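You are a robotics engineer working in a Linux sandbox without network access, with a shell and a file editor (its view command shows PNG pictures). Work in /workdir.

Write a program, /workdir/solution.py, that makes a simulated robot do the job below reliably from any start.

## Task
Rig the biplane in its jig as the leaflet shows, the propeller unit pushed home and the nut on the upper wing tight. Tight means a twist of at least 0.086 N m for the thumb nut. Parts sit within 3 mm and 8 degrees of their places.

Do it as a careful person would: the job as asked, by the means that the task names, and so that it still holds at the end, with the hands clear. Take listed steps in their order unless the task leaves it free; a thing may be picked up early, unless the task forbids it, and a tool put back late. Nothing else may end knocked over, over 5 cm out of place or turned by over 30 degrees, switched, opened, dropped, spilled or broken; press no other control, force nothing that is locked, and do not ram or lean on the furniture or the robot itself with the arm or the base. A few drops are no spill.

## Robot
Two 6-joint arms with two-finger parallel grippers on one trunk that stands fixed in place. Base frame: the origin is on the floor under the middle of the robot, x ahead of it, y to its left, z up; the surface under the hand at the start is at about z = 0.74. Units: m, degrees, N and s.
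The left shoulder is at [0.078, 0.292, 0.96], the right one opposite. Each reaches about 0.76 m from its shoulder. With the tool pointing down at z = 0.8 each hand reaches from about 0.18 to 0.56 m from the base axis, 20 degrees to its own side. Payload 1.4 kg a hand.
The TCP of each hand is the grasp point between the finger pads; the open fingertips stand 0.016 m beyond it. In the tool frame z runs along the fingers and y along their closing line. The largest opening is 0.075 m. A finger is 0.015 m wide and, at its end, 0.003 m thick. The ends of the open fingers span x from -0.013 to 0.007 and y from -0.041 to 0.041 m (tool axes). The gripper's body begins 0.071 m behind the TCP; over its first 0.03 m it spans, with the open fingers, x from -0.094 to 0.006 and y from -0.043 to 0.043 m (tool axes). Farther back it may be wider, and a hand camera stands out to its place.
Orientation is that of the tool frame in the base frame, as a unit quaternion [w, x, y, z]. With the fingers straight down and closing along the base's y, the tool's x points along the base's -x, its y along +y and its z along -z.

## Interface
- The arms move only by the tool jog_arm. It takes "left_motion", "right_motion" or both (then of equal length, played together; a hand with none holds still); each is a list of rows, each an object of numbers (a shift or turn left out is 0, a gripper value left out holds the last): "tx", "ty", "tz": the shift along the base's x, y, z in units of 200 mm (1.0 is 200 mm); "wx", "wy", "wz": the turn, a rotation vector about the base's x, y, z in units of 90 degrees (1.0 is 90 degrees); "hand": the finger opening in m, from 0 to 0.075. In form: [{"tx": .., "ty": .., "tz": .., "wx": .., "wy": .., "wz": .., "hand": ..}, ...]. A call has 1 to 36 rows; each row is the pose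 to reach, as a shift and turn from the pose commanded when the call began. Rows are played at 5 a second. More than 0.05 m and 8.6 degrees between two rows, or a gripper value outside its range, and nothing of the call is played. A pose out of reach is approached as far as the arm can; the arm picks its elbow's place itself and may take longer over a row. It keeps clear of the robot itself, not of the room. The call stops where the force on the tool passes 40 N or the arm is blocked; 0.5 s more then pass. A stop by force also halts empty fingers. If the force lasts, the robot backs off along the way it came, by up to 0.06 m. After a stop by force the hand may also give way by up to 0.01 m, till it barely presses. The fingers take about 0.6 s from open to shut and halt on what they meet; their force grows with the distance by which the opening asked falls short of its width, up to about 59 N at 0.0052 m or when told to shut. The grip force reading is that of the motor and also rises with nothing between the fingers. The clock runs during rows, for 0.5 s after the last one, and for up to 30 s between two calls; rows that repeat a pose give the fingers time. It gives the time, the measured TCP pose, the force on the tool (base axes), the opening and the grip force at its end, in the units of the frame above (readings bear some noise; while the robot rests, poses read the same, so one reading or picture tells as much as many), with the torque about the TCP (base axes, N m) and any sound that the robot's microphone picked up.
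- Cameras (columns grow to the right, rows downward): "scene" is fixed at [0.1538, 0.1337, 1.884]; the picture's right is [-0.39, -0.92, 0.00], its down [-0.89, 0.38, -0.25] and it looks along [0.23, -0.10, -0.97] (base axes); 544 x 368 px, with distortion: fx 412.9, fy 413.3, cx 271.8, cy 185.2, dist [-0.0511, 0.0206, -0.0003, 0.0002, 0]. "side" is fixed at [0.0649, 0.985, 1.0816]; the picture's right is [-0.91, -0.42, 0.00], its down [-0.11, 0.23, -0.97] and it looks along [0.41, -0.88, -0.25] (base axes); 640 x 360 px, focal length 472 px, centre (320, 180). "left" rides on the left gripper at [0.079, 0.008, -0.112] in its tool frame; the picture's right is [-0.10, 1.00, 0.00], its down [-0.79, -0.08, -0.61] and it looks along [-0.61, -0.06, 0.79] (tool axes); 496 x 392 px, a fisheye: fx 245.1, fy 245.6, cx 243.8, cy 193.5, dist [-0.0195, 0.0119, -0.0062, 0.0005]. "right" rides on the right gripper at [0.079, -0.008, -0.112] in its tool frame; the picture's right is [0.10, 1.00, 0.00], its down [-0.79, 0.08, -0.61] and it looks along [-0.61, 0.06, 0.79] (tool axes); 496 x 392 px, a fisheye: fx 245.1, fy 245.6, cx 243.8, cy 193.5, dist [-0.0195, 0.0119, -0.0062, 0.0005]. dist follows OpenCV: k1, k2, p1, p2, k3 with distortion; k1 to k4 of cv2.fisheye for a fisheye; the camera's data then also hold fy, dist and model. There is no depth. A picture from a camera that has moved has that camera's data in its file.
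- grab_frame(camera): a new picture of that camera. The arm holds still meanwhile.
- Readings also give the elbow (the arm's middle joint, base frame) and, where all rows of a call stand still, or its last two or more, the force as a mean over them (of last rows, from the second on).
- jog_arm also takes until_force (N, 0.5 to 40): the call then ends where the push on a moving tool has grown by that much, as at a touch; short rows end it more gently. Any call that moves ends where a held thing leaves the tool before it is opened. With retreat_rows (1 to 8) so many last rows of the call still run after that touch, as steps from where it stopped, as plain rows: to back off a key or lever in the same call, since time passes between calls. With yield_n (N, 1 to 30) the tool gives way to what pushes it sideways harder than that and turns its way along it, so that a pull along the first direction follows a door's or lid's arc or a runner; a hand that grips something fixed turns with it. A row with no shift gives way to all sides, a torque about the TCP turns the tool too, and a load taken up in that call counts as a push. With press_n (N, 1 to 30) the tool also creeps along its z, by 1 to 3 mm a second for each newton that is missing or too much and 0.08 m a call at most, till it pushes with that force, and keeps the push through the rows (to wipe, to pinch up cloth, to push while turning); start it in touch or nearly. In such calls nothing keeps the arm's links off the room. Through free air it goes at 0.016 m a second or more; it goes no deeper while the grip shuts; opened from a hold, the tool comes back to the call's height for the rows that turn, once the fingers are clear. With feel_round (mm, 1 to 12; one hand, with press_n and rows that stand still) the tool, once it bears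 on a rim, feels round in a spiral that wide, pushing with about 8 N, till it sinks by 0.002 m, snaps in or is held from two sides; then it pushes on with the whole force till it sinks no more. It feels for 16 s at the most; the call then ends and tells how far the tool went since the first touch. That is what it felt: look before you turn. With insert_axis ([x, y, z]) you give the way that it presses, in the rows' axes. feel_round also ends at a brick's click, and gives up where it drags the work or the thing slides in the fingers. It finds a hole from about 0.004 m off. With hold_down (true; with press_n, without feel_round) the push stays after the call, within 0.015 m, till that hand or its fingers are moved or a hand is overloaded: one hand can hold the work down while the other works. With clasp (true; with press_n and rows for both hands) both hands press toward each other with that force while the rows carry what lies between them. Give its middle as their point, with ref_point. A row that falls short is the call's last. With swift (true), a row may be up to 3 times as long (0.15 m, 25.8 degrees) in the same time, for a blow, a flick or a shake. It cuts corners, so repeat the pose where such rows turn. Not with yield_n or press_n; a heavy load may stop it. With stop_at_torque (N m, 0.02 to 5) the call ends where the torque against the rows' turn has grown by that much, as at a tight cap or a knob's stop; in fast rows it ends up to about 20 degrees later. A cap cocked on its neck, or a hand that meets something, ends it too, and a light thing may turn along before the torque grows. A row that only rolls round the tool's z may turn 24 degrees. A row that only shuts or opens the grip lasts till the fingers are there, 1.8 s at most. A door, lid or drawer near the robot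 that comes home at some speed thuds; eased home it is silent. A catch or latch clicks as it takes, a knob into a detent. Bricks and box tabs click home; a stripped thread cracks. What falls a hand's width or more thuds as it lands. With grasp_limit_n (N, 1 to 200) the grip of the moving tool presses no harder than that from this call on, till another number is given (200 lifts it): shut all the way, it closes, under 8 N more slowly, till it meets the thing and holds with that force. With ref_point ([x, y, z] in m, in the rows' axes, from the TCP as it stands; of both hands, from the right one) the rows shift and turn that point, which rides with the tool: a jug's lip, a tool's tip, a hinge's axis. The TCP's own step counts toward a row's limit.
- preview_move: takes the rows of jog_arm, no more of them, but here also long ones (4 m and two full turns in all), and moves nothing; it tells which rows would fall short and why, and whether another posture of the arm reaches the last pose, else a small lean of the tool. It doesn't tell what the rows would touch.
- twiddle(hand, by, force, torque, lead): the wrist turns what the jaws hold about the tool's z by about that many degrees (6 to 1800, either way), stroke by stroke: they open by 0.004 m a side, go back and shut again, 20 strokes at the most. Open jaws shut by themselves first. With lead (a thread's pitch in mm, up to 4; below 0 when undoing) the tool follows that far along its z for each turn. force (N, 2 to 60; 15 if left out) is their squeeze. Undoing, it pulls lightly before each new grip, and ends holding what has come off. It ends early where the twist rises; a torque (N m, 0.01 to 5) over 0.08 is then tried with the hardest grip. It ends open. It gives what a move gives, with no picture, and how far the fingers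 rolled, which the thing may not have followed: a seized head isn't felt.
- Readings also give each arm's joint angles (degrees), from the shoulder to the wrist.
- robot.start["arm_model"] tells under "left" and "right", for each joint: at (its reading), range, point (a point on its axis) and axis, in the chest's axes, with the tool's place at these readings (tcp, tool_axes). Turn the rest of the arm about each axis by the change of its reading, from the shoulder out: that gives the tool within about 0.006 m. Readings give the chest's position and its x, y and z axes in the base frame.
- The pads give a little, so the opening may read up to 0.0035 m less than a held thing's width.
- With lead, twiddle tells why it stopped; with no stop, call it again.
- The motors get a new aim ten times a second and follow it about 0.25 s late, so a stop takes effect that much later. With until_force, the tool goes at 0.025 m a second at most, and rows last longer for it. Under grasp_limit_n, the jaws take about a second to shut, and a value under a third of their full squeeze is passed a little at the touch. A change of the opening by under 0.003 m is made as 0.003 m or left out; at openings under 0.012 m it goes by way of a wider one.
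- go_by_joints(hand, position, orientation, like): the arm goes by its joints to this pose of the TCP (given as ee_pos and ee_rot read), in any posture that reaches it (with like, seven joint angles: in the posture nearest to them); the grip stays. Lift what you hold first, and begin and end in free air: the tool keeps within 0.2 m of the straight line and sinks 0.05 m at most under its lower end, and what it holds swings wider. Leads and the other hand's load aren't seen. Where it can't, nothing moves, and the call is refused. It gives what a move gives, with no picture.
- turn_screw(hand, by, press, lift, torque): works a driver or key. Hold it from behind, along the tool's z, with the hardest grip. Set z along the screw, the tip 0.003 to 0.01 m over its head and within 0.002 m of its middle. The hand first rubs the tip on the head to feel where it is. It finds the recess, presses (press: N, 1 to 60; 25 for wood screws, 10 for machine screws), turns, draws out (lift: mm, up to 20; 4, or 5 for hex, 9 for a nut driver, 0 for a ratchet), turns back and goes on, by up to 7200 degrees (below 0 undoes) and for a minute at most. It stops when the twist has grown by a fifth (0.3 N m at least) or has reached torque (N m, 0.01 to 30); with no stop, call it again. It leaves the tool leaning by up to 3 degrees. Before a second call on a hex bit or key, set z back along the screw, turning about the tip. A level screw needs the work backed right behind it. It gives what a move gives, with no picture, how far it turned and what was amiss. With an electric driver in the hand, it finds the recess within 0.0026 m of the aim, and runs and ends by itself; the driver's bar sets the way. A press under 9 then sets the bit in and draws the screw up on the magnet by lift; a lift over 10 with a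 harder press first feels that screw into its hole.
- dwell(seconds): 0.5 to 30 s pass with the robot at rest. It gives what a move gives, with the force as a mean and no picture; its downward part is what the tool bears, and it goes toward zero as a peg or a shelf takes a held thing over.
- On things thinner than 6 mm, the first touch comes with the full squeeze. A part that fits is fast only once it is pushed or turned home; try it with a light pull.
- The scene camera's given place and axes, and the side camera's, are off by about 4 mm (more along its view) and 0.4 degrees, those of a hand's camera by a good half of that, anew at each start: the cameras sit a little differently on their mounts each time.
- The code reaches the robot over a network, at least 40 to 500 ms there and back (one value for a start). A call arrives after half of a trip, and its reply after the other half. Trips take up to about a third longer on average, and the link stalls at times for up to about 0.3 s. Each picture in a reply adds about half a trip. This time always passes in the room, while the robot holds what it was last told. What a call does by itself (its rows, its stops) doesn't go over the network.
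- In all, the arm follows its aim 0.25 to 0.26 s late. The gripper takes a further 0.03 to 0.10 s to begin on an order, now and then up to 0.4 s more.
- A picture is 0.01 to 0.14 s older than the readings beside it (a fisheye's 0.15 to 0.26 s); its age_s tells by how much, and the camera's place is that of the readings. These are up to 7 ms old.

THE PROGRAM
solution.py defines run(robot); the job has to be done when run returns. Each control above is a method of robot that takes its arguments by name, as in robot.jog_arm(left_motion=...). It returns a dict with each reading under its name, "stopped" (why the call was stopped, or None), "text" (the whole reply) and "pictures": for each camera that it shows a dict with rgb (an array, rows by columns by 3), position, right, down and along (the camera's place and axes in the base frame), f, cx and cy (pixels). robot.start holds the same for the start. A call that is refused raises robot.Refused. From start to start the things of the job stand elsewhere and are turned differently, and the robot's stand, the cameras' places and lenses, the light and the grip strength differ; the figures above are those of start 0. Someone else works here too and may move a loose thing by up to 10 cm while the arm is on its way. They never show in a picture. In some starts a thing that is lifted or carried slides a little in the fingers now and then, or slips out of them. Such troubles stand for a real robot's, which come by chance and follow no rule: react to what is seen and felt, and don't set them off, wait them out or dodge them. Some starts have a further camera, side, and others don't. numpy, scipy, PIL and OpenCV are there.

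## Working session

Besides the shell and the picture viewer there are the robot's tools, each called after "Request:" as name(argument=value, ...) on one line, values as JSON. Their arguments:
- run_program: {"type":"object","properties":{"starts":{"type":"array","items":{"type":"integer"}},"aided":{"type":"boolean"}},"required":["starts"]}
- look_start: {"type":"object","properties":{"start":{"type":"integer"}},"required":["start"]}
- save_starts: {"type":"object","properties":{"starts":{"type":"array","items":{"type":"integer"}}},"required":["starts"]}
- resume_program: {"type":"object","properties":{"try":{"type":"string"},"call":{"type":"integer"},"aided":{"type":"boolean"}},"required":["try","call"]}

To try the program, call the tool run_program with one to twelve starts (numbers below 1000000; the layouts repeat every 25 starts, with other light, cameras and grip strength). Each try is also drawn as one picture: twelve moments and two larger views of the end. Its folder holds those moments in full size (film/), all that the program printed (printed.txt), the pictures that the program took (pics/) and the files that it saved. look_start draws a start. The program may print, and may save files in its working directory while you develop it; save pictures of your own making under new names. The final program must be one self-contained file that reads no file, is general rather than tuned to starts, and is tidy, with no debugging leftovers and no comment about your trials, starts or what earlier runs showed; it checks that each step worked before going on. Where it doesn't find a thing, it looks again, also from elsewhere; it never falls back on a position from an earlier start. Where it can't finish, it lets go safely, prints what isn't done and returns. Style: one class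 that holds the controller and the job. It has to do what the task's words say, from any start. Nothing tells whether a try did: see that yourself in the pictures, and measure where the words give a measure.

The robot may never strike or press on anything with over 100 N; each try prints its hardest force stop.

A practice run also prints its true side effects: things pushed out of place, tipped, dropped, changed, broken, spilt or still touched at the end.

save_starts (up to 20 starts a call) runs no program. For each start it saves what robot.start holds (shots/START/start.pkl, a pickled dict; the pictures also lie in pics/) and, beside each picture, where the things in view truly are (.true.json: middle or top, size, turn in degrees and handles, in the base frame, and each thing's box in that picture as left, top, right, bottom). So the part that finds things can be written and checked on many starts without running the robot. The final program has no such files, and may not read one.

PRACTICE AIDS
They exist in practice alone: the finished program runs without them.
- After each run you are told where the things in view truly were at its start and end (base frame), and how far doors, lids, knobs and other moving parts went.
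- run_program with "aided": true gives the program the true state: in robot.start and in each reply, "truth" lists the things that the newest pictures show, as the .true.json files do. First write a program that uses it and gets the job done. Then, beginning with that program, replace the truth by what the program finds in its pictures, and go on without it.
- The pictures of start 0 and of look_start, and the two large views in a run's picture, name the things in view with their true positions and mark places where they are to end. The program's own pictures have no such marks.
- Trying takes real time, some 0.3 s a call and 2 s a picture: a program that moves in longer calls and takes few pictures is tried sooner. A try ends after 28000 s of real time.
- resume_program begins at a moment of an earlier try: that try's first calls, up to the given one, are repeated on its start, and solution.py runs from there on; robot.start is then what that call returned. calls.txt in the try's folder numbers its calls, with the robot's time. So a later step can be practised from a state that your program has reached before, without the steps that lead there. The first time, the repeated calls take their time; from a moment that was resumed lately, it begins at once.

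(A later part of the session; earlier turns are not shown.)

```bash
cd /workdir && cat src/f_move.py src/g_hold.py
```

```text
    # ---- moving

    def terrain(self, *without, extra=()):
        """The height map of the room, the fixtures and the parts that lie still."""
        room = [box(-100, 135, -480, 480, 0, 905, "grey"), box(-100, 1020, -920, 920, 0, 600, "grey")]
        bodies = [(build(room), pose())]
        if "bench" in self.present:
            (x0, y0, _), (x1, _, _) = self.shapes["bench"].corners.min(0) / MM, self.shapes["bench"].corners.max(0) / MM
            beyond = [box(x1 + 20, x1 + 300, -900, 900, 0, 900, "grey"), box(x0 - 100, x1, y0 - 600, y0 - 25, 0, 30, "grey"),
                      box(x1 - 190, x1, y0 - 600, y0 - 50, 0, 300, "grey")]
            bodies.append((build(beyond), self.where("bench")))
        bodies += [(self.shapes[name], self.where(name)) for name in self.present if name not in list(without) + self.held()]
        return height_map(bodies + list(extra))

    def skins(self, hand, frames, width, load=True):
        """The skin points of an arm at many postures, piece by piece, the coarsest first, with their spacing."""
        for piece in sorted(self.pieces, key=lambda piece: -piece.shape.spacing):
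            yield piece, frames[..., piece.link, :, :] @ pose(np.multiply.outer(piece.jaw * width / 2, Y))
        name = self.arms[hand].load
        if name and load:
            yield Bag(link=6, jaw=0, shape=self.shapes[name]), frames[..., 6, :, :] @ inverse(self.where(hand + " tool")) @ self.where(name)

    def fits(self, hand, q, terrain, margin, width=None, load=True, floor=None):
        """Which postures keep a margin from the terrain to the sides and, unless given a floor margin, below."""
        width = max(self.arms[hand].width, self.arms[hand].opening) if width is None else width
        good = joint_room(q) > 0
        index = np.flatnonzero(good)
        frames, alive = self.frames(hand, q[index]), np.ones(len(index), bool)
        for piece, places in self.skins(hand, frames, np.broadcast_to(width, len(q))[index], load):
            if piece.link > 1 and alive.any():
                spacing, points = piece.shape.spacing, apply(places[alive], piece.shape.skin)
                below = (margin if floor is None else floor) + 0.25 * max(spacing - 5 * MM, 0)
                alive[alive] = (points[..., 2] - height_at(terrain, points, margin + 0.45 * spacing)).min(1) > below
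        good[index] = alive
        return good

    def apart(self, hand, q, gap=0.025, other_q=None):
        """Which postures keep a gap from the other arm."""
        other, good = OTHER[hand], np.ones(len(q), bool)
        tree = cKDTree(np.vstack([apply(place, piece.shape.skin) for piece, place in self.skins(other, self.frames(other, other_q), np.array(OPEN))]))
        for piece, places in self.skins(hand, self.frames(hand, q), np.full(len(q), self.arms[hand].opening)):
            shape, need = piece.shape, gap + 0.3 * piece.shape.spacing
            close = np.flatnonzero(good & (tree.query(apply(places, shape.middle))[0] < shape.radius + need))
            if len(close):
                points = apply(places[close], shape.skin[::max(1, int((0.012 / shape.spacing)**2))])
                good[close] = tree.query(points, distance_upper_bound=need)[0].min(1) >= need
        return good

    def send(self, hand, targets, opening=None, **options):
        """Plays commanded joint angles as rows.  Gives whether all were played."""
        arm, tools = self.arms[hand], []
        arm.opening = arm.opening if opening is None else opening
        for target in np.clip(targets, JOINT_LOW - 2.5 * DEG, JOINT_HIGH + 2.5 * DEG):
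            ends = links(arm.base, np.array([tools[-1] if tools else arm.command, target]))[:, 6]
            step = difference(*ends)
            count = int(max(norm(step[:3]) / 0.046, norm(step[3:]) / (8 * DEG))) + 1
            tools += list(np.linspace(tools[-1] if tools else arm.command, target, count + 1)[1:])
        for first in range(0, len(tools), 36):
            batch = np.array(tools[first:first + 36])
            origin, rows = links(arm.base, arm.command)[6], []
            for tool in links(arm.base, batch)[:, 6]:
                row = difference(tool, origin) / six(200, 90)
                rows.append(dict(zip(("tx", "ty", "tz", "wx", "wy", "wz"), map(float, row)), hand=float(arm.opening)))
            reply = self.robot.jog_arm(**{hand + "_motion": rows}, **options)
            self.note(reply)
            arm.command = batch[-1]
            if reply["stopped"] or "out of reach" in reply["text"]:
                self.resume(hand, arm.q)
                return False
        return True

    def resume(self, hand, q):
        """Goes to a posture by an absolute order, so that the commanded pose is known again."""
        arm = self.arms[hand]
        tool = links(arm.base, q)[6]
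        like = np.insert(q / DEG * JOINT_SIGNS[hand] + [0, 0, 90, 0, 90, 0], 2, 0)
        turn = np.roll(Rotation.from_matrix(tool[:3, :3]).as_quat(), 1)
        try:
            self.note(self.robot.go_by_joints(hand=hand, position=tool[:3, 3].tolist(), orientation=turn.tolist(), like=like.tolist()))
            arm.command = q
        except self.robot.Refused:
            arm.command = arm.q

    def glide(self, hand, path, pace=1.0, opening=None):
        """Goes through postures, leading each joint by its friction, and comes to rest without a push left."""
        arm, rows = self.arms[hand], []
        path = np.vstack([arm.q, path])
        tools = links(arm.base, path)[:, 6]
        lengths = [max(norm(step[:3]) / 0.036, norm(step[3:]) / (6 * DEG), np.abs(b - a).max() / (6 * DEG))
                   for step, a, b in zip(map(difference, tools[1:], tools[:-1]), path[:-1], path[1:])]
        marks = np.r_[0, np.cumsum(lengths) + 1e-9 * np.arange(1, len(path))]
        count = int(1.35 * marks[-1] / pace) + 2
        times = np.linspace(0, 1, count + 1)
        times = marks[-1] * (times - 0.3 * np.sin(2 * np.pi * times) / np.pi)
        goals = np.stack([np.interp(times, marks, joint) for joint in path.T], 1)
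        ahead = np.clip(np.diff(goals, axis=0) / np.diff(times)[:, None] * min(marks[-1], 1) / (0.3 * DEG), -1, 1)
        rows = goals[1:] + arm.bias + ahead * arm.band
        done = self.send(hand, list(rows) + [rows[-1]] * 2 + [path[-1] + arm.bias], opening)
        if done:
            self.learn_friction(hand, path[-1], ahead[-1] * (np.abs(path[-1] - path[-2]) > 1 * DEG))
        return done

    def learn_friction(self, hand, goal, ways):
        """Corrects the leads by how far the joints that ran these ways fell short of a goal."""
        arm = self.arms[hand]
        short = np.clip(goal - arm.q, -1 * DEG, 1 * DEG) * (np.abs(ways) > 0.99)
        arm.bias = arm.bias + 0.2 * short
        arm.band = np.clip(arm.band + 0.2 * short * ways, 0.5 * DEAD_BAND, 2 * DEAD_BAND)

    def route_is_free(self, hand, path, terrain, margin):
        """Whether a path of postures is free, with a margin that narrows toward its two ends."""
        q = np.vstack([np.linspace(a, b, int(np.abs(b - a).max() / (1.2 * DEG)) + 2) for a, b in zip(path[:-1], path[1:])])
        tips = self.frames(hand, q)[:, 6, :3, 3]
        ends = np.minimum(norm(tips - tips[0]), norm(tips - tips[-1]))
        near, far = q[(ends > 0.008) & (ends <= 0.05)], q[ends > 0.05]
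        return (self.fits(hand, far, terrain, margin).all() and self.fits(hand, near, terrain, 0.002).all()
                and self.apart(hand, q[ends > 0.008][::2], 0.018).all())

    def travel(self, hand, goal, terrain=None):
        """Goes to a posture by a free way.  Gives whether it got there."""
        terrain = terrain or self.terrain()
        start, margin = self.arms[hand].q, 0.012 + min(2 * self.doubt(hand + " tool"), 0.03)
        back, home = np.array([0, -1, 0.2, 0.8, 0, 0]), PARKED * [np.sign(self.arms[hand].base[1, 3]), 1, 1, 1, 1, 1]
        for attempt in range(90):
            vias = []
            if attempt:
                wild = min(attempt / 30, 1.5) * (attempt > 4)
                for end in (start, goal):
                    via = end + back * DEG * (5 * attempt if attempt <= 4 else self.rng.uniform(4, 30)) + self.rng.normal(size=6) * 8 * DEG * wild
                    vias.append(np.clip(via, JOINT_LOW + 0.02, JOINT_HIGH - 0.02))
                if attempt > 20 and attempt % 2:
                    vias.insert(1, np.r_[np.mean(vias, 0)[0], home[1:4], np.mean(vias, 0)[4:]] + self.rng.normal(size=6) * 8 * DEG)
            if self.route_is_free(hand, [start] + vias + [goal], terrain, margin):
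                return self.glide(hand, vias + [goal])
        return False

    def park(self, hand):
        home = PARKED * [np.sign(self.arms[hand].base[1, 3]), 1, 1, 1, 1, 1]
        return norm(self.arms[hand].q - home) < 0.1 or self.travel(hand, home)

    def viewpoints(self, hand, target, names, reference="jig", distances=(0.13, 0.22)):
        """Free postures for a hand's camera to look at a point, those first that would tell most about some things."""
        n, arm, terrain = 2500, self.arms[hand], self.terrain()
        offset = target - arm.base[:3, 3]
        turns = (turned(Z, np.arctan2(offset[1], offset[0])) @ turned(Y, self.rng.uniform(10, 120, n) * DEG)
                 @ turned(Z, self.rng.uniform(-70, 70, n) * DEG) @ turned(X, self.rng.uniform(-115, 115, n) * DEG) @ FLANGE)
        rays = unit(np.c_[self.rng.uniform(-0.45, 0.45, n), self.rng.uniform(-0.65, -0.15, n), np.ones(n)])
        local = apply(self.nodes[hand].anchor, rays * self.rng.uniform(*distances, n)[:, None])
        turns[:, :3, 3] = target - (turns[:, :3, :3] @ local[..., None])[..., 0]
        q = self.reach(hand, turns)
        q = q[joint_room(q) > 4 * DEG][:900]
        q = q[self.fits(hand, q, terrain, 0.014 + min(2 * self.doubt(hand + " tool"), 0.03))][:150]
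        q = q[self.apart(hand, q, 0.04)][:30]
        nearby = [name for name in self.present if name in names + [reference]
                  or name not in ("bench", "leaflet") and norm(self.middle(name) - target) < 0.2]
        here, state, covariance, costs = arm.q, self.state, self.covariance, []
        for posture in q:
            self.state, self.covariance, arm.q = state.copy(), covariance.copy(), here
            self.assume(hand, posture)
            learnt = self.forecast(hand, nearby)
            costs.append(sum(self.doubt(name, reference, learnt) for name in names) * (1 + 0.04 * norm(posture - here)))
        self.state, self.covariance, arm.q = state, covariance, here
        return q[np.argsort(costs)]

    def forecast(self, camera, names):
        """The covariance that a picture of these things would leave."""
        edges = self.edges_of(camera, names, 10)
        if not len(edges.depth):
            return self.covariance
        rows = self.edge_rows(camera, edges)[2]
        weighted = rows.T * np.minimum(edges.contrast / 0.5, 1)**2 / self.edge_noise(camera, edges)
        return np.linalg.solve(np.eye(len(self.state)) + self.covariance @ weighted @ rows, self.covariance)

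    def view(self, hand, target, names, **options):
        """Brings a hand's camera to a good place for a look at a point.  Gives whether it got there."""
        return any(self.travel(hand, q) for q in self.viewpoints(hand, target, names, **options)[:4])


    # ---- fine moves

    def slide(self, hand, goal, pace=0.3, opening=None):
        """Takes the tool to a pose in a straight line."""
        start = self.where(hand + " tool")
        way = difference(goal, start)
        shares = np.linspace(0, 1, int(norm(way[:3]) / 0.01) + 2)[1:]
        path = self.reach(hand, shifted(np.tile(start, (len(shares), 1, 1)), shares[:, None] * way))
        return self.glide(hand, np.clip(path, JOINT_LOW, JOINT_HIGH), pace, opening)

    def nudge(self, hand, step):
        """Moves joints a little, each by a short pulse beyond its friction, and learns how strong that has to be."""
        arm, ways = self.arms[hand], np.sign(step)
        before, side = arm.q, ((ways > 0).astype(int), np.arange(6))
        self.send(hand, [before + ways * arm.pulses[side] + step / PULSE_GAIN, before + step + arm.bias])
        moved = (arm.q - before) * ways
        change = 0.4 * (np.abs(step) - moved) / PULSE_GAIN + 0.15 * DEG * (moved < 0.04 * DEG)
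        arm.pulses[side] = np.clip(arm.pulses[side] + np.abs(ways) * change, 0.5 * PULSE, 1.7 * PULSE)

    def settle(self, hand, goal, weights, tolerance, tries=10):
        """Nudges the joints that promise most till the tool is at a pose.  The weights rate a motion about the origin."""
        arm = self.arms[hand]
        for attempt in range(tries + 1):
            frames = self.frames(hand)
            miss = weights @ lever(-frames[6, :3, 3]) @ difference(goal, frames[6])
            if norm(miss) < tolerance or attempt == tries:
                return norm(miss)
            slopes, choices = weights @ screws(frames), []
            sizes = (slopes**2).sum(0)
            for used in map(np.array, list(itertools.product((0, 1), repeat=6))[1:]):
                part = slopes * used
                step = np.linalg.solve(part.T @ part + np.diag(0.03 * sizes + 1e-7), part.T @ miss)
                choices.append((norm(miss - slopes @ step)**2 + sizes @ (used * SCATTER**2 + 0.03 * step**2), step))
            step = min(choices, key=lambda choice: choice[0])[1]
            if np.abs(step).max() > 0.9 * DEG or step[1]:
                self.glide(hand, [arm.q + step], 0.3)
            else:
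                self.nudge(hand, step)

    # ---- choosing grips

    def grips(self, name, u):
        """Ways to hold a part, made from numbers between -1 and 1: the tool's poses in the part's frame, and what speaks against them."""
        sites = PARTS[name].sites
        centre, spread, yaw, count, width, slant, cost = (np.array(column, float)[pick(u[:, 0], len(sites))] for column in zip(*sites))
        centre, depth, tilt = (centre + u[:, 1:4] * spread) * MM, 4.5 + 8.5 * u[:, 4], u[:, 5] * slant
        aligned = turned(Z, (yaw + 360 * pick(u[:, 6], count) / count) * DEG) @ turned(Y, np.pi * (1 + 0.8 * u[:, 7]))
        turn, axis = turned(Y, tilt * DEG) @ aligned, aligned[:, :3, 1]
        tool = pose(centre) @ turn @ pose(np.c_[2 - 0.15 * depth + 3 * u[:, 8], 0 * depth, -depth] * MM)
        tip = depth + np.abs((turn[:, :3, 2] * axis).sum(1)) * width / 2
        cost = cost + 0.5 * (u[:, 1:4]**2 * (spread > 0)).sum(1) + (tilt / 9)**2 + (np.maximum(tip - 7, 0) / 4)**2 + 0.5 * u[:, 8]**2
        return Bag(tool=tool, centre=centre, axis=axis, width=width * MM, cost=np.where(tip < 13.5, cost, np.inf))

    def graspable(self, name, grips):
        """Which grips touch their part with the pads alone, with the jaws shut on it or open."""
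        good = np.ones(len(grips.tool), bool)
        for piece in self.pieces:
            margin = 0.3 * piece.shape.spacing
            for extra in (margin + 0.8 * MM, 0.009)[:1 + abs(piece.jaw)] if piece.link == 6 else ():
                places = grips.tool[good] @ pose(np.multiply.outer(piece.jaw * (grips.width[good] / 2 + extra), Y))
                good[good] = ~touches(self.shapes[name], apply(places, piece.shape.skin), margin).any(1)
        return good

    def rate(self, hand, tools, widths, end):
        """What speaks against having the tool at these poses at one end of a carry; 100 or more where it can't be done."""
        q, backed, risen = (self.reach(hand, t) for t in (tools, tools @ pose(-0.03 * Z), pose(end.rise) @ tools))
        room, widths = np.minimum(joint_room(q), np.minimum(joint_room(backed), joint_room(risen)) + 2 * DEG), np.minimum(widths + 0.016, OPEN)
        cost, free = (np.clip(12 - room / DEG, 0, 14) / 7)**2 + 1.5 * (1 + tools[:, 2, 2]) + 3, room > 2 * DEG
        free[free] = self.fits(hand, q[free], end.terrain, 1 * MM, widths[free], False, 0.5 * MM)
        free[free] = self.fits(hand, backed[free], end.terrain, 2.5 * MM, widths[free], False)
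        cost += 100 * ~free
        for margin, floor in ((3 * MM, 1.7 * MM), (6 * MM, 3 * MM)):
            free[free] = self.fits(hand, q[free], end.terrain, margin, widths[free], False, floor)
            cost -= 1.5 * free
        return cost

    def carries(self, name, start, end):
        """Searches, for each pair of poses at the two ends of a carry, the best hand and grip; all found, the best first."""
        shape, (axis, count, flips), pairs = self.shapes[name], PARTS[name].symmetry, max(len(start.places), len(end.places))
        u, found = self.rng.uniform(-1, 1, (20000, 19)), None
        for spread in (0.3, 0.2, 0.12, 0.06, 0):
            c = self.grips(name, u)
            c.u, c.hand, c.pair, c.twin = u, pick(u[:, 9], 2), pick(u[:, 10], pairs), turned(axis, 2 * np.pi * pick(u[:, 11], count) / count)
            if flips:
                flipped = turned(X, np.pi * pick(u[:, 12], 2) * (abs(self.where(name)[2, 2]) < 0.9))
                c.twin = pose(shape.middle) @ c.twin @ flipped @ pose(-shape.middle)
            for key, side, tilt in (("start", start, u[:, 13:16]), ("end", end, u[:, 16:19])):
                places = side.places[c.pair % len(side.places)] @ (c.twin if key == "end" else np.eye(4))
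                askew = shifted(places @ pose(c.centre), np.c_[0 * tilt, tilt**3 * side.slack * DEG]) @ pose(-c.centre)
                if key == "end":
                    askew[:, 2, 3] += apply(places, shape.corners)[..., 2].min(1) - apply(askew, shape.corners)[..., 2].min(1)
                vars(c)[key], c.cost = askew, c.cost + 3 * (tilt**6).sum(1) * (side.slack > 0)
            for h, hand in enumerate(HANDS):
                for key in ("start", "end"):
                    k = np.flatnonzero((c.hand == h) & np.isfinite(c.cost))
                    tools = vars(c)[key][k] @ c.tool[k]
                    c.cost[k[(joint_room(self.reach(hand, tools)) < 0) | (tools[:, 2, 2] > 0.3)]] = np.inf
            c = subset(c, np.flatnonzero(np.isfinite(c.cost))[:1500])
            c = subset(c, self.graspable(name, c))
            for h, hand in enumerate(HANDS):
                k = c.hand == h
                c.cost[k] += self.rate(hand, c.start[k] @ c.tool[k], c.width[k], start) + self.rate(hand, c.end[k] @ c.tool[k], c.width[k], end)
            found = c if found is None else Bag(**{key: np.concatenate([value, vars(found)[key]]) for key, value in vars(c).items()})
            found = subset(found, np.argsort(found.cost))
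            u = self.rng.uniform(-1, 1, (6000, 19))
            if len(found.cost):
                elite = found.u[np.argsort(found.cost + self.rng.uniform(0, 20 * spread, len(found.cost)))[:80]]
                mutants = np.clip(self.rng.choice(elite, len(u)) + spread * self.rng.normal(size=u.shape) * self.rng.random((len(u), 1)) * 1.5, -1, 1)
                u = np.where(self.rng.random(u.shape) < 0.05 + 0.5 * (np.arange(19) == 10), u, mutants)
        return subset(found, found.cost < 100)

    def spots(self, name, terrain):
        """Free places where a part can be put down for a while."""
        n, shape, part = 4000, self.shapes[name], PARTS[name]
        if part.holder == "tray":
            sockets = [strut for strut in ("left strut", "right strut") if strut not in self.fitted and strut != name]
            return np.array([self.seat_of(strut) for strut in sockets]).reshape(-1, 4, 4)
        if part.holder == "rack":
            places = self.where("rack") @ pose(self.rng.uniform((-8, -8, 14.8), (15, 8, 14.8), (8, 3)) * MM, self.rng.normal(size=(8, 1)) * 5 * DEG * Z)
            return places[:8 * (name == "tailplane")]
        standing = upright(part.ups[0])
        points = apply(standing, shape.skin)
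        feet = points[points[:, 2] < points[:, 2].min() + 1.2 * MM]
        spots = self.rng.uniform((-0.14, -0.45, 0), (0.2, 0.3, 0), (n, 3)) - points[:, 2].min() * Z
        places = self.where("jig") @ pose(spots, self.rng.uniform(-np.pi, np.pi, (n, 1)) * Z)
        soles, level = apply(places, feet), self.where("bench")[2, 3]
        around = np.stack([height_at(terrain, soles + 0.007 * step) for step in (X, -X, Y, -Y)], -1) - level
        on_bench = apply(inverse(self.where("bench")), soles)[..., 0].min(1) > self.shapes["bench"].corners[:, 0].min() + 0.014
        good = on_bench & (np.ptp(around, axis=2).max(1) < 1.5 * MM) & (around.min((1, 2)) > -2 * MM) & (around.max((1, 2)) < 6.5 * MM)
        places, lift = places[good], around[good].max((1, 2))
        places[:, 2, 3] += lift
        body = apply(places, points)
        clear = (np.maximum(body[..., 2] - 2 * MM, (level + lift + 1.5 * MM)[:, None]) > height_at(terrain, body, 0.014)).all(1)
        return (places[clear] @ standing)[:60]

    def seat_of(self, name):
        on = SEATS[name].on
        return (self.where(on) if on in self.fitted + ["jig"] else self.seat_of(on)) @ pose(np.array(SEATS[name].at) * MM)

    def in_the_way(self, name, of):
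        """Whether a part lies where another is to go."""
        points, there = apply(self.where(name), self.shapes[name].skin), apply(self.seat_of(of), self.shapes[of].skin)
        gaps, nearest = cKDTree(there[:, :2]).query(points[:, :2])
        return ((gaps < 0.03) & (points[:, 2] > there[nearest, 2] - 0.022)).any()

    def plan(self, name, early=False):
        """Chooses a carry that takes a part to its seat or else to a spot from where that can be done.

        Early, it reckons with the parts that are to be fitted before this one."""
        part, seat, goal = PARTS[name], SEATS[name], self.seat_of(name)
        first = [other for other in list(PARTS)[:list(PARTS).index(name)] if other not in self.fitted and early]
        seated = [(self.shapes[other], self.seat_of(other)) for other in first]
        now, later = self.terrain(name), self.terrain(name, *first, extra=seated)

        def end(places, terrain, slack=part.slack, rise=0.025 * Z):
            return Bag(places=places.reshape(-1, 4, 4), terrain=terrain, slack=slack, rise=rise)

        last, choices = end(goal, later, seat.slack, -goal[:3, :3] @ seat.way * (seat.depth + 12) * MM), []
        if not any(self.in_the_way(name, other) for other in first):
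            direct = self.carries(name, end(self.where(name), later), last)
            choices += [Bag(**vars(subset(direct, 0)), total=direct.cost[0], spot=False)] if len(direct.cost) else []
        spots = self.spots(name, self.terrain(name, extra=seated)) if not choices or choices[0].total > 7 else []
        if len(spots):
            onward = 40 + 3 * norm(rotvec(spots @ inverse(goal)))
            ups = self.carries(name, end(spots, later), last)
            np.minimum.at(onward, ups.pair, ups.cost)
            good = np.flatnonzero(onward < onward.min() + 4)
            downs = self.carries(name, end(self.where(name), now), end(spots[good], now))
            if not len(downs.cost):
                good, downs = np.arange(len(spots)), self.carries(name, end(self.where(name), now), end(spots, now))
            totals = 0.6 * downs.cost + onward[good[downs.pair]] + 2
            choices += [Bag(**vars(subset(downs, totals.argmin())), total=totals.min(), spot=True)] if len(totals) else []
        return min(choices, key=lambda choice: choice.total, default=None)

    # ---- holding

    def take(self, hand, name, grip):
        """Grips a part.  Gives whether it is in the hand."""
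        arm = self.arms[hand]
        arm.opening = min(grip.width + 0.018, OPEN)
        if not self.travel(hand, self.reach(hand, self.where(name) @ grip.tool @ pose(-0.035 * Z))):
            return False
        for back, tolerance in ((0.02, 2 * MM), (0.006, 1.5 * MM), (0, 1 * MM)):
            if not self.sees(self.look(hand), name):
                self.withdraw(hand)
                return False
            goal = self.where(name) @ grip.tool @ pose(-back * Z)
            self.slide(hand, goal)
            self.settle(hand, goal, np.diag([1, 1, 1, 0.03, 0.03, 0.03]) @ lever(goal[:3, 3]), tolerance, 6)
        self.send(hand, [arm.command] * 6, 0, grasp_limit_n=SQUEEZE)
        if not max(grip.width - 0.006, 0.0003) < arm.width < grip.width + 0.004:
            self.withdraw(hand, min(grip.width + 0.018, OPEN))
            self.loosen(name, six(3, 5))
            return False
        tool = self.where(hand + " tool")
        held = inverse(tool) @ self.where(name)
        centre, askew = apply(held, grip.centre), np.cross(held[:3, :3] @ grip.axis, grip.tool[:3, :3].T @ grip.axis)
        self.put(name, tool @ pose(centre * (X + Z), askew) @ pose(-centre) @ held, six((1.5, 1, 1.5), (2, 3, 2)), hand + " tool")
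        arm.load, arm.grip = name, grip
        return True

    def withdraw(self, hand, opening=None):
        """Opens the jaws, if asked to, and draws the hand back along its fingers."""
        if opening:
            self.send(hand, [self.arms[hand].q + self.arms[hand].bias] * 3, opening)
        self.slide(hand, self.where(hand + " tool") @ pose(-0.035 * Z))
```

```bash
cd /workdir && cat src/h_job.py src/z_dev.py lib/dbg.py build.py tools/sn.py; cat /tmp/pl.py; cat /tmp/o1 /tmp/o2 2>/dev/null | tail -60
```

```text
    # ---- taking stock

    def lay_out(self, origin):
        """Expects the fixtures and the parts in their holders as they belong round a jig at this pose."""
        for name, (_, place, shift, turn) in FIXTURES.items():
            self.put(name, origin @ pose(np.array(place) * MM), six((shift, shift, 0.1), (0.02, 0.02, turn)))
        for name, part in PARTS.items():
            if part.holder:
                self.put(name, self.where(part.holder) @ pose(np.array(part.home) * MM), six((5, 5, 0.3), (1, 1, 2)))

    def find_bench(self):
        """Finds the bench and its fixtures in the scene camera's picture."""
        shot, cell = self.shoot("scene"), 0.004
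        floor = np.stack(np.meshgrid(np.arange(0, 1.1, cell), np.arange(-1, 1, cell), [TABLE], indexing="ij"), -1)[:, :, 0]
        pixels = project(shot.lens, apply(inverse(self.where("scene")), floor)).astype(np.float32)
        above = chroma(tone(cv2.remap(shot.image, pixels, None, cv2.INTER_LINEAR, borderMode=cv2.BORDER_REPLICATE))).astype(np.float32)
        patch = np.stack(np.meshgrid(np.arange(-0.2, 0.2, cell), np.arange(-0.52, 0.54, cell), [0], indexing="ij"), -1)[:, :, 0]
        results = []
        for turn in np.arange(-20, 21, 2) * DEG:
            self.lay_out(turned(Z, turn))
            hit = cast(self.bodies()[0][:len(self.present)], pose((0, 0, 6)), unit(patch.reshape(-1, 3) - 6 * Z))
            colours = np.where(np.isnan(hit.colour), PAINTS["birch"], hit.colour).reshape(patch.shape)
            _, merit, _, (j, i) = cv2.minMaxLoc(cv2.matchTemplate(above, chroma(tone(colours)).astype(np.float32), cv2.TM_CCOEFF_NORMED))
            results.append((merit, turn, floor[i, j] - patch[0, 0]))
        _, turn, place = max(results, key=lambda result: result[0])
        self.lay_out(pose(place, turn * Z))
        self.balance(shot)
        self.forget("leaflet")
        for name in sorted(self.present, key=lambda name: name != "bench"):
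            self.fit(shot, [name], 0.3)
        self.balance(shot)
        self.find_leaflet(shot)
        gauge = self.slopes("jig")[[0, 1, 5]]
        gain = self.covariance @ gauge.T @ np.linalg.inv(gauge @ self.covariance @ gauge.T)
        self.covariance = self.covariance - 0.9999 * gain @ gauge @ self.covariance
        return shot

    def find_leaflet(self, shot):
        """Finds the leaflet, which stands somewhere behind the jig, by the bench that it hides."""
        self.forget("leaflet")
        hit = self.render(shot, 3)
        usable = (hit.body == self.present.index("bench")) & ~hit.vague
        hidden = np.where(mismatch(hit.seen, tone(hit.colour)) > 1.5, 1.0, -1.0) * usable
        places = self.where("jig") @ pose(self.rng.uniform((0.18, -0.25, 0), (0.33, 0.25, 0), (3000, 3)), self.rng.normal(size=(3000, 1)) * 3 * DEG * Z)
        outlines = project(shot.lens, apply(inverse(self.where("scene")) @ places, self.shapes["leaflet"].corners)) / 3
        merits = []
        for corners in outlines:
            covered = cv2.fillConvexPoly(np.zeros(hit.grid, np.float32), cv2.convexHull(np.int32(16 * corners)), 1, shift=4)
            merits.append(covered.ravel() @ hidden)
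        self.put("leaflet", places[np.argmax(merits)], six((6, 6, 0.1), (0.3, 0.3, 2)))
        self.fit(shot, ["leaflet"])

    def take_stock(self):
        """Finds all things and learns the arms' errors from a few views of the fixtures."""
        for hand in HANDS:
            self.resume(hand, PARKED * [np.sign(self.arms[hand].base[1, 3]), 1, 1, 1, 1, 1])
        shot = self.find_bench()
        for name, part in PARTS.items():
            if not part.holder:
                self.search(shot, name)
        for hand in HANDS:
            self.find_fingers(self.look(hand))
        for hand, fixtures in (("left", ("jig", "rack", "jig", "rack")), ("right", ("jig", "tray", "stand", "tray"))):
            for name, far in zip(fixtures, (0.32, 0.28, 0.24, 0.22)):
                if self.view(hand, self.middle(name), [name, hand + " tool"], distances=(far, far + 0.06)):
                    self.look(hand)
            self.park(hand)

    def work(self):
        self.take_stock()


def run(robot):
    Rigger(robot).work()


# ======================================================= development harness
import os, pickle, time, traceback, json
np.set_printoptions(precision=2, suppress=True, linewidth=200)
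KEEP_OUT = ("robot", "shapes", "pieces")


def log(*a):
    with open("log.txt", "a") as f:
        print("[%d]" % Spy.calls, *a, file=f)


def ypr(m):
    return Rotation.from_matrix(m[:3, :3]).as_euler("ZYX", degrees=True)


def mmdeg(v):
    return np.r_[v[:3] / MM, v[3:] / DEG]


class Spy:
    calls = 0

    def __init__(s, robot):
        s._r, s.start, s.Refused, s.last = robot, robot.start, robot.Refused, robot.start

    def __getattr__(s, k):
        f = getattr(s._r, k)

        def call(**kw):
            Spy.calls += 1
            try:
                reply = f(**kw)
            except s.Refused as e:
                log("REFUSED", k, str(e)[:300])
                raise
            if k != "grab_frame":
                s.last = reply
            if reply.get("stopped") or "out of reach" in reply["text"]:
                log("STOP", k, reply["text"][:400].replace("\n", " | "))
            with open("replies.pkl", "ab") as g:
                pickle.dump((Spy.calls, k, kw, {a: b for a, b in reply.items() if a != "pictures"}), g)
            return reply
        return call


class Dev(Rigger):
    def memory(self):
        return {k: v for k, v in vars(self).items() if k not in KEEP_OUT}

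    def snap(self, shot):
        os.makedirs("snaps", exist_ok=True)
        light = Bag(**{**vars(shot), "image": shot.image.astype(np.uint8)})
        memory = {**self.memory(), "covariance": self.covariance.astype(np.float32)}
        pickle.dump((memory, light), open("snaps/%04d.pkl" % shot.call, "wb"))

    def shoot(self, camera):
        shot = super().shoot(camera)
        shot.call = Spy.calls
        self.snap(shot)
        return shot

    def look(self, camera, *a, **k):
        t = time.process_time()
        shot = super().look(camera, *a, **k)
        self.snap(shot)
        log("look", camera, "q %.2f" % (shot.quality or 0), " ".join("%s %d/%.2f" % (n[:7], s.count, s.fit) for n, s in shot.seen.items() if s.count > 3),
            "%.1fs" % (time.process_time() - t))
        return shot

    def search(self, shot, name, *a, **k):
        found = super().search(shot, name, *a, **k)
        log("search", name, shot.camera, found, *((self.relative(name),) if found else ()))
        self.snap(shot)
        return found

    def relative(self, name, reference="jig"):
        m = inverse(self.where(reference)) @ self.where(name)
        return np.r_[m[:3, 3] / MM, ypr(m)]

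    def checkpoint(self, label):
        os.makedirs("marks", exist_ok=True)
        pickle.dump(self.memory(), open("marks/%04d.pkl" % Spy.calls, "wb"))
        log("MARK", label, "clock", self.robot.last.get("clock"))


def make(robot, cls):
    robot = Spy(robot)
    if os.path.exists("/workdir/resume.txt"):
        folder, call = open("/workdir/resume.txt").read().split()
        Spy.calls = int(call)
        robot.start = pickle.load(open("/workdir/runs/%s/start.pkl" % folder, "rb"))
        pickle.dump(robot.start, open("start.pkl", "wb"))
        r = cls(robot)
        vars(r).update(pickle.load(open("/workdir/runs/%s/marks/%04d.pkl" % (folder, int(call)), "rb")))
        return r, True
    pickle.dump(robot.start, open("start.pkl", "wb"))
    return cls(robot), False


def run(robot):
    r, resumed = make(robot, globals().get("Trial", Dev))
    try:
        r.work() if not hasattr(r, "trial") else r.trial(resumed)
    except Exception:
        log(traceback.format_exc())
        print(traceback.format_exc()[-600:])
    r.checkpoint("end")
import sys,pickle,time,glob; sys.path.insert(0,'/workdir/lib'); sys.path.insert(0,'/workdir/tools')
from core import *
np.set_printoptions(precision=2,suppress=True,linewidth=170)
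def tile(ims,cols):
    H=max(i.shape[0] for i in ims); W=max(i.shape[1] for i in ims)
    ims=[cv2.copyMakeBorder(i,0,H-i.shape[0]+2,0,W-i.shape[1]+2,0) for i in ims]
    while len(ims)%cols: ims.append(np.zeros_like(ims[0]))
    return np.vstack([np.hstack(ims[r:r+cols]) for r in range(0,len(ims),cols)])
def draw(r,shot,scale=1.5,box=None,names=None,gamma=.8,text='',dots=True):
    im=shot.image[...,::-1]; x0,y0,x1,y1=box or (0,0,im.shape[1],im.shape[0])
    im=cv2.copyMakeBorder(im,400,400,400,400,0)[y0+400:y1+400,x0+400:x1+400]
    im=np.clip((np.maximum(im,0)/max(np.percentile(im,99.5),1))**gamma*255,0,255).astype(np.uint8); im=cv2.resize(im,None,fx=scale,fy=scale,interpolation=cv2.INTER_CUBIC)
    if dots:
        e=r.edges_of(shot.camera,names or r.present,max(1,5/scale))
        for u in (e.pixel-[x0,y0]+.5)*scale-.5:
            if 1<=u[0]<im.shape[1]-1 and 0<=u[1]<im.shape[0]-1: im[int(round(u[1])),int(round(u[0]))]=(255,255,0); im[int(round(u[1])),int(round(u[0]))-1]=(90,0,90)
    if shot.camera in HANDS: im=im[::-1,::-1].copy()
    cv2.putText(im,text,(3,14),0,0.5,(255,0,255),1); return im
def around(r,shot,point,half=.04,size=400,**kw):
    P=apply(inverse(r.where(shot.camera)),point); u=np.clip(np.round(project(shot.lens,P)).astype(int),-100,650); h=int(np.clip(half/norm(P)*shot.lens.focal[0],8,240))
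    return draw(r,shot,size/(2*h),(u[0]-h,u[1]-h,u[0]+h,u[1]+h),**kw)
class Still:
    def __init__(s,i): s.start=pickle.load(open(f'/workdir/shots/{i}/start.pkl','rb'))
    def grab_frame(s,camera): return s.start
def ypr(m):
    return Rotation.from_matrix(m[:3,:3]).as_euler('ZYX',degrees=True)

def load(run,call):
    """Rigger and shot of a snapshot"""
    run=glob.glob('/workdir/runs/%s*'%run)[0]
    if not hasattr(load,'r'): load.r=Rigger(Still(0))
    r=Rigger.__new__(Rigger); vars(r).update(vars(load.r))
    mem,shot=pickle.load(open(f'{run}/snaps/{int(call):04d}.pkl','rb')); vars(r).update(mem); r.covariance=r.covariance.astype(float); shot.image=shot.image.astype(np.float32)
    return r,shot
def mark_of(run,call):
    run=glob.glob('/workdir/runs/%s*'%run)[0]
    r=Rigger(Still(0)); vars(r).update(pickle.load(open(f'{run}/marks/{int(call):04d}.pkl','rb'))); return r
def snaps(run): return sorted(int(f[-8:-4]) for f in glob.glob('/workdir/runs/%s*/snaps/*.pkl'%run))
def replies(run):
    out=[]
    with open(glob.glob('/workdir/runs/%s*'%run)[0]+'/replies.pkl','rb') as f:
        while True:
            try: out.append(pickle.load(f))
            except EOFError: return out
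def mmdeg(v): return np.r_[v[:3]/MM,v[3:]/DEG]
import glob,sys
src=''.join(open(f).read() for f in sorted(glob.glob('/workdir/src/[a-x]_*.py')))
open('/workdir/lib/core.py','w').write(src)
if len(sys.argv)>1 and sys.argv[1]=='final': open('/workdir/solution.py','w').write(src)
else: open('/workdir/solution.py','w').write(src+open('/workdir/src/z_dev.py').read()+(open(sys.argv[1]).read() if len(sys.argv)>1 else ''))
"""sn.py run cols scale call[:name[:half_mm]]... -> v/a.png ; 'all' for every snapshot; suffix ! = no dots"""
import sys; sys.path.insert(0,'/workdir/lib')
from dbg import *
import os; os.path.exists('/workdir/v/a.png') and os.remove('/workdir/v/a.png')
run,cols,scale=sys.argv[1],int(sys.argv[2]),float(sys.argv[3]); items=sys.argv[4:]
if items==['all']: items=list(map(str,snaps(run)))
ims=[]
for it in items:
    dots=not it.endswith('!'); a=it.rstrip('!').split(':'); r,shot=load(run,a[0])
    if len(a)==1: ims.append(draw(r,shot,scale,text='%s %s'%(a[0],shot.camera),dots=dots))
    else:
        nm=a[1].replace('_',' '); off=np.array(eval(a[3]))*MM if len(a)>3 else None
        p=apply(r.where(nm),off) if off is not None else r.where(nm)[:3,3] if nm.endswith('tool') else r.middle(nm)
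        ims.append(around(r,shot,p,float(a[2])*MM if len(a)>2 else .05,int(400*scale),text='%s %s'%(a[0],shot.camera),dots=dots))
cv2.imwrite('/workdir/v/a.png',tile(ims,cols))
import sys; sys.path.insert(0,'/workdir/lib')
from dbg import *
from truths import truth
def setup(i):
    r=Rigger(Still(i)); shot=r.find_bench(); tr=truth(i); f=tr['tail fin']['centre']; J=np.array([f[0]-.077,f[1]+.401,.74])
    ok=r.search(shot,'fuselage'); F=r.where('fuselage'); L=inverse(r.where('jig'))@r.where('leaflet'); L[0,3]=min(L[0,3],.26)
    r.lay_out(pose(J)); r.put('leaflet',pose(J)@L,six(1,1))
    for n,k in(('fuselage','fuselage'),('propeller','propeller unit'),('pylon','wing pylon'),('nut','thumb nut')):
        t=tr[k]; m=turned(Z,(t['yaw']+90)*DEG)
        if n=='fuselage' and ok: m=F
        elif t['tilt']>60: m=m@turned(X,90*DEG)
        m[:3,3]=t['centre']-m[:3,:3]@r.shapes[n].middle
        if n=='fuselage' and ok: m[:3,3]=F[:3,3]; m[:2,3]+=(t['centre']-apply(F,r.shapes[n].middle))[:2]
        r.put(n,m,six(1,1))
    return r
def drop(r,n,p):
    m=p.end.copy()
    if PARTS[n].slack:
        m=m@inverse(p.twin); mid=apply(m,r.shapes[n].middle); m=upright(m[:3,:3]@np.array(PARTS[n].ups[0],float))@m; m[:3,3]+=mid-apply(m,r.shapes[n].middle)
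        P=apply(m,r.shapes[n].skin); m[2,3]+=(height_at(r.terrain(n),P)-P[:,2]).max()
    r.put(n,m,six(1,1))
def show(r,n,p):
    if p is None: return '%s NONE'%n[:3]
    t=p.end@p.tool
    return '%s %s%s %.0f L%.0f'%(n[:3],'lr'[p.hand],'>SPOT'*p.spot,p.total,np.degrees(np.arccos(-t[2,2])))
if __name__=='__main__':
  for i in map(int,sys.argv[1:]):
    r=setup(i); t=time.time(); o=[]
    for n in('fuselage','propeller','pylon','nut'):
        p=r.plan(n,True)
        if p is None or p.spot: o.append('early '+show(r,n,p))
        if p and p.spot: drop(r,n,p)
    for n in PARTS:
        for k in range(3):
            p=r.plan(n); o.append(show(r,n,p))
            if p is None or not p.spot: break
            drop(r,n,p)
        r.put(n,r.seat_of(n),six(1,1)); r.fitted.append(n)
    print(i,'|'.join(o),'%.0fs'%(time.time()-t),flush=True)
0 early fus r>SPOT 2 L8|low l 0 L7|fus l 0 L13|tai l>SPOT 9 L6|tai l 5 L7|fin r 5 L57|pro r 2 L23|pyl l 0 L2|lef r 2 L65|rig r 0 L12|upp l 0 L1|nut r 2 L30 82s
4 early fus r>SPOT 2 L8|early pyl NONE|low l 0 L12|fus r 0 L5|tai l 5 L50|fin r 0 L16|pro r 2 L26|pyl NONE|lef r 0 L3|rig r 0 L0|upp l 0 L6|nut r 3 L43 105s
6 early fus r>SPOT 2 L5|low l 0 L1|fus r 0 L12|tai l 9 L43|fin r 1 L40|pro r 2 L24|pyl r 0 L14|lef r 1 L33|rig r 0 L2|upp l 0 L8|nut r 3 L39 91s
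8 early fus NONE|low l 0 L1|fus NONE|tai l>SPOT 42 L2|tai l>SPOT 42 L1|tai r 6 L58|fin r 1 L39|pro r 2 L21|pyl r 0 L16|lef r 0 L33|rig r 0 L4|upp l 0 L7|nut r 1 L12 125s
10 early fus l>SPOT 2 L1|low l 0 L7|fus l 0 L6|tai l 4 L30|fin r 1 L38|pro r 2 L18|pyl r 3 L49|lef r 1 L38|rig r 0 L1|upp l 0 L1|nut r 2 L16 81s
3 early fus r>SPOT 2 L4|low l 0 L3|fus l 0 L13|tai l>SPOT 10 L0|tai l 6 L6|fin r 5 L57|pro r 2 L20|pyl l 0 L10|lef r 2 L65|rig r 0 L12|upp l 0 L3|nut l 1 L3 89s
7 early fus r>SPOT 2 L23|low l 0 L6|fus r 0 L9|tai l 5 L47|fin r 0 L16|pro r 2 L18|pyl r 0 L11|lef r 0 L2|rig r 0 L0|upp l 0 L6|nut r 5 L74 84s
9 early fus r>SPOT 3 L43|low l 0 L3|fus r 0 L7|tai l>SPOT 6 L4|tai r 5 L54|fin r 0 L33|pro r 2 L39|pyl r 1 L24|lef r 0 L20|rig r 0 L4|upp l 0 L6|nut r 2 L18 94s
11 early fus r>SPOT 2 L4|low l 0 L0|fus r 0 L10|tai l 4 L31|fin r 0 L29|pro r 2 L24|pyl r 3 L55|lef r 0 L22|rig r 0 L1|upp l 0 L4|nut NONE 100s
13 early fus r>SPOT 2 L2|low l 0 L3|fus r 0 L11|tai l>SPOT 11 L0|tai l>SPOT 8 L1|tai r 4 L57|fin r 1 L39|pro r 2 L23|pyl r 1 L36|lef r 0 L32|rig r 0 L2|upp l 0 L7|nut r 3 L57 96s
```

View /workdir/start0/pics/000_scene.png

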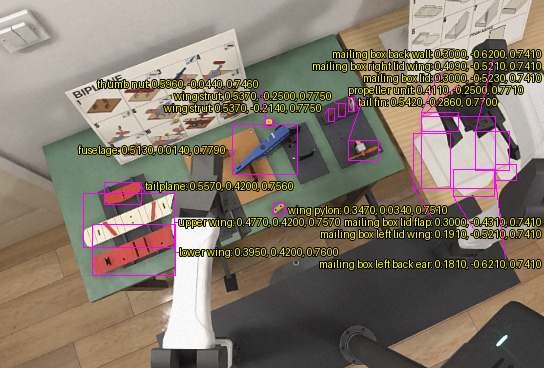

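```bash
cd /workdir && ls runs v; cat tools/refit.py; cat tools/truths.py; ls runs/010_start0; cat runs/010_start0/log.txt | head -40
```

```text
runs:
002_start1
004_start16
005_start1
006_start19
006_start3
007_start16
008_start16
009_start36
010_start0
010_start9
011_start0
011_start9

v:
a.png
b.png
m0.png
m18.png
m9.png
"""bundle adjustment of the numeric literals of model functions over snapshots (r, shot)"""
import ast,inspect,core
from dbg import *
class Lit:
    def __init__(s,fn,skip=()):
        s.fn=fn; s.src=inspect.getsource(fn); s.tree=ast.parse(s.src); s.nodes=[]
        bad=set()
        for n in ast.walk(s.tree):
            if isinstance(n,ast.keyword): bad.add(id(n.value))
            if isinstance(n,ast.BinOp) and isinstance(n.op,ast.Div): bad.add(id(n.right))
        s.V0=s.verts()
        for n in sorted((n for n in ast.walk(s.tree) if isinstance(n,ast.Constant) and type(n.value) in(int,float)),key=lambda n:(n.lineno,n.col_offset)):
            if id(n) in bad or n.value==0 or n.value in skip: continue
            v=n.value; n.value=v+.01
            try: V=s.verts(); ok=V.shape==s.V0.shape
            except Exception: ok=False
            n.value=v
            if ok: n.d=(V-s.V0)/.01; n.v0=v; s.nodes.append(n)
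    def solids(s):
        g=dict(vars(core)); exec(compile(s.tree,'x','exec'),g); return g[s.fn.__name__]()
    def verts(s): return np.vstack([x[0] for x in s.solids()])*MM
    def text(s,sd):
        L=s.src.split('\n')
        for n,e in sorted(zip(s.nodes,sd),key=lambda a:(-a[0].lineno,-a[0].col_offset)):
            l=L[n.lineno-1]; L[n.lineno-1]=l[:n.col_offset]+('%g'%n.v0)+('?' if e>.35 else '' if abs(n.value-n.v0)<.15 else '>%.1f'%n.value)+l[n.end_col_offset:]
        return '\n'.join(L)
def model_of(name): return PARTS[name].model if name in PARTS else FIXTURES[name][0]
def refit(items,fns,passes=((4,1.5),(3,1),(3,.7),(3,.6)),psig=1.,skip={},camsig=six(2,1),thingsig=six(1,1),planar=()):
    """items: list of (r,shot,key) ; key(name)-> id under which that thing's pose is shared (None: skip the thing)"""
    lits={f:Lit(f,skip.get(f.__name__,())) for f in fns}; col={}; n=0
    for f,l in lits.items(): col[f]=n; n+=len(l.nodes)
    poses={}; npar=n
    for i,(r,shot,key) in enumerate(items):
        W={k:r.where(k) for k in r.present+[shot.camera]}; J=inverse(W['jig'])
        r.extra=[(sh,J@p) for sh,p in r.arm_bodies('left')+r.arm_bodies('right')]; r.W={k:J@v for k,v in W.items()}
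        for k in r.present:
            if key(k) is not None: poses[key(k)]=[r.W[k],k]
        poses['cam',i]=[r.W[shot.camera],None]
    for k in poses: col[k]=n; n+=6
    for reach,sg in passes:
        shapes={f:build(l.solids()) for f,l in lits.items()}; H=np.zeros((n,n)); g=np.zeros(n); st=[]
        for i,(r,shot,key) in enumerate(items):
            B=[(shapes.get(model_of(k),r.shapes[k]),poses[key(k)][0] if key(k) is not None else r.W[k]) for k in r.present]; eye=poses['cam',i][0]
            want=[j for j,k in enumerate(r.present) if key(k) is not None]
            e=outline(B+r.extra,want,shot.lens,eye,5,[j for j in range(len(B)+len(r.extra)) if j not in want])
            if len(e.depth)<6: continue
            match(shot.image,e,reach,shot.tint); P=np.zeros_like(e.point)
            for j in want: P[e.body==j]=apply(B[j][1],e.point[e.body==j])
            _,sl=edge_slopes(shot.lens,eye,P,e.normal); Jm=np.zeros((len(P),n)); c=col['cam',i]; Jm[:,c:c+6]=-sl@lever(-eye[:3,3])
            for j in want:
                k=e.body==j; name=r.present[j]; c=col[key(name)]; Jm[k,c:c+6]=sl[k]@lever(-B[j][1][:3,3]); f=model_of(name)
                if f in lits and k.any():
                    gl=sl[k,:3]@B[j][1][:3,:3]; t=e.share[k,None]
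                    for a,nd in enumerate(lits[f].nodes): Jm[k,col[f]+a]=((nd.d[e.edge[k,0]]*(1-t)+nd.d[e.edge[k,1]]*t)*gl).sum(1)
            m,w=choose(e,np.zeros(len(P)),sg); st.append((np.sqrt((w*m*m).sum()/(w.sum()+1e-9)),w.mean())); w=w*e.weight/sg**2
            nz=np.flatnonzero(np.abs(Jm).sum(0)); Jm=Jm[:,nz]; H[np.ix_(nz,nz)]+=Jm.T@(Jm*w[:,None]); g[nz]+=Jm.T@(w*m)
        pri=np.full(n,1/psig**2)
        for k,(p,name) in poses.items():
            c=col[k]; pri[c:c+6]=1/(camsig if name is None else six(.001,.001) if name=='jig' else six((1,1,.001),(.001,.001,1)) if name in FIXTURES or name in planar else thingsig)**2
        C=np.linalg.inv(H+np.diag(pri)); d=C@g
        for f,l in lits.items():
            for a,nd in enumerate(l.nodes): nd.value+=float(d[col[f]+a])
        for k in poses: poses[k][0]=shifted(poses[k][0],d[col[k]:col[k]+6])
    print('rms %.2f inl %.2f'%tuple(np.mean(st,0)))
    for f,l in lits.items(): print(l.text(np.sqrt(np.diag(C))[col[f]:col[f]+len(l.nodes)]))
    return poses,lits
import json,glob,sys,pickle
def truth(i):
    d={}
    for f in sorted(glob.glob(f'/workdir/shots/{i}/pics/*.true.json')):
        n=0
        for t in json.load(open(f))['things']:
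            if 'mailing' in t['name']: continue
            k=t['name']
            if k=='wing strut': k+=str(round(t['centre'][1],3))
            d[k]=t
    return d
if __name__=='__main__':
    for i in list(range(28))+[50,51]:
        d=truth(i)
        s=pickle.load(open(f'/workdir/shots/{i}/start.pkl','rb'))
        print('==',i,list(s['pictures']),s['left_ee_pos'],s['right_ee_pos'])
        for k,t in sorted(d.items()):
            if k.startswith('wing strut') or k in('upper wing','tailplane'): continue
            print('  ',k,t.get('centre'),t.get('yaw'),t.get('tilt'),t.get('foot_top_z'), t.get('size') if i==0 else '')
calls.txt
film
film.png
log.txt
marks
pics
printed.txt
replies.pkl
snaps
solution.py
start.pkl
[3] search fuselage scene True [  62.17 -143.28   28.41  105.52   12.44    0.55]
[3] search propeller scene True [ -44.16 -361.95   36.55   -0.09  -15.42    8.77]
[3] search pylon scene True [-117.26  -79.05    1.63  105.88   -3.86   -7.55]
[3] search nut scene True [ 132.02 -159.72    1.07    0.22   -6.03   -3.05]
[4] look left q 0.66 jig 115/0.61 bench 46/0.57 rack 33/0.79 stand 26/0.86 leaflet 31/0.84 lower w 48/0.55 tailpla 10/0.69 upper w 34/0.72 fuselag 58/0.65 pylon 10/0.77 nut 4/0.53 0.6s
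[5] look right q 0.67 jig 67/0.56 bench 40/0.54 stand 54/0.81 tray 34/0.79 leaflet 25/0.83 left st 7/0.61 fuselag 55/0.65 propell 25/0.53 pylon 10/0.79 0.5s
[7] look left q 0.68 jig 146/0.65 bench 21/0.55 stand 37/0.84 tray 30/0.83 fuselag 83/0.63 pylon 17/0.69 leaflet 27/0.85 left st 7/0.82 right s 6/0.76 propell 15/0.66 nut 13/0.50 0.4s
[9] look left q 0.73 jig 29/0.78 bench 37/0.73 rack 60/0.80 tailpla 36/0.65 fuselag 5/0.40 leaflet 37/0.83 lower w 114/0.58 upper w 59/0.84 0.3s
[11] look left q 0.55 jig 186/0.55 bench 19/0.55 rack 29/0.51 stand 14/0.51 lower w 69/0.31 upper w 40/0.64 fuselag 173/0.64 leaflet 42/0.82 0.2s
[13] look left q 0.52 jig 7/0.81 bench 9/0.82 rack 63/0.58 lower w 157/0.36 tailpla 31/0.42 upper w 104/0.73 leaflet 11/0.56 0.2s
[17] look right q 0.66 jig 170/0.68 bench 23/0.52 rack 40/0.63 stand 29/0.88 lower w 47/0.47 tailpla 11/0.76 upper w 36/0.79 fuselag 121/0.67 pylon 22/0.60 leaflet 30/0.83 0.3s
[19] look right q 0.75 bench 43/0.71 rack 7/0.56 stand 67/0.76 tray 86/0.88 tailpla 8/0.83 left st 21/0.67 fuselag 53/0.62 leaflet 18/0.76 fin 17/0.84 right s 22/0.66 propell 47/0.66 0.3s
[21] look right q 0.62 jig 165/0.52 bench 34/0.60 rack 17/0.48 stand 120/0.69 tray 67/0.84 lower w 9/0.59 tailpla 12/0.61 fin 12/0.72 left st 13/0.76 right s 16/0.63 upper w 25/0.61 fuselag 95/0.60 propell 46/0.53 pylon 37/0.67 leaflet 26/0.85 0.2s
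[23] look right q 0.71 jig 29/0.58 bench 15/0.86 stand 103/0.74 tray 104/0.81 fin 18/0.72 left st 32/0.73 right s 30/0.65 fuselag 30/0.57 propell 43/0.56 0.1s
[24] jig [0. 0. 0. 0. 0. 0.] 0.00
[24] bench [ 1.19 -1.26  0.18  0.14  0.05  0.03] 0.50
[24] rack [-70.19 304.58   0.21   0.03   0.     0.01] 0.42
[24] stand [  12.57 -215.26    0.15   -0.06    0.      0.01] 0.30
[24] tray [  71.51 -365.45    0.17   -0.11   -0.01    0.01] 0.44
[24] lower wing [-69.86 304.9   14.67  -0.04  -0.33  -0.06] 0.71
[24] tailplane [ 92.03 304.96  14.82   0.03   0.01  -0.16] 0.74
[24] fin [  72.52 -401.41    5.36   -0.46    0.53   -0.35] 0.86
[24] left strut [  71.11 -329.48    4.78   -1.01   -0.01   -0.17] 0.72
[24] right strut [  71.41 -365.39    4.91   -1.24   -0.35   -0.14] 0.80
[24] upper wing [ 11.84 304.86  15.04   0.12  -0.59   0.08] 0.60
[24] leaflet [250.22  76.46   0.    -0.4    1.26  -0.1 ] 0.53
[24] fuselage [  58.65 -143.05   31.76  105.34   10.97    4.68] 0.38
[24] propeller [ -43.61 -365.22   31.19   -0.5    -1.61    2.26] 0.68
[24] pylon [-118.8   -81.24   -0.    105.06   -0.78    0.05] 0.50
[24] nut [ 131.77 -160.32    1.01    0.24   -4.91   -4.12] 2.24
[24] left [ 0.11  0.76 -0.53  0.5  -0.07 -0.67  0.    0.02  0.1   0.49  0.45  0.54 -0.01 -0.    0.   -0.    0.01 -0.01] 2.2087062489021934 [ 0.08  0.14 -0.12  0.06 -0.03  0.05] [0.54 1.33 1.   1.21 1.31 0.91]
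[24] right [ 0.03  0.39 -0.3  -0.02 -0.33  1.95  0.    0.03  0.06  0.35  0.75  0.44  0.   -0.   -0.   -0.    0.   -0.01] 2.389698942319542 [ 0.02  0.14 -0.12  0.02 -0.04  0.03] [0.44 1.42 1.07 1.38 1.16 0.93]
[24] MARK end clock 72.0
```

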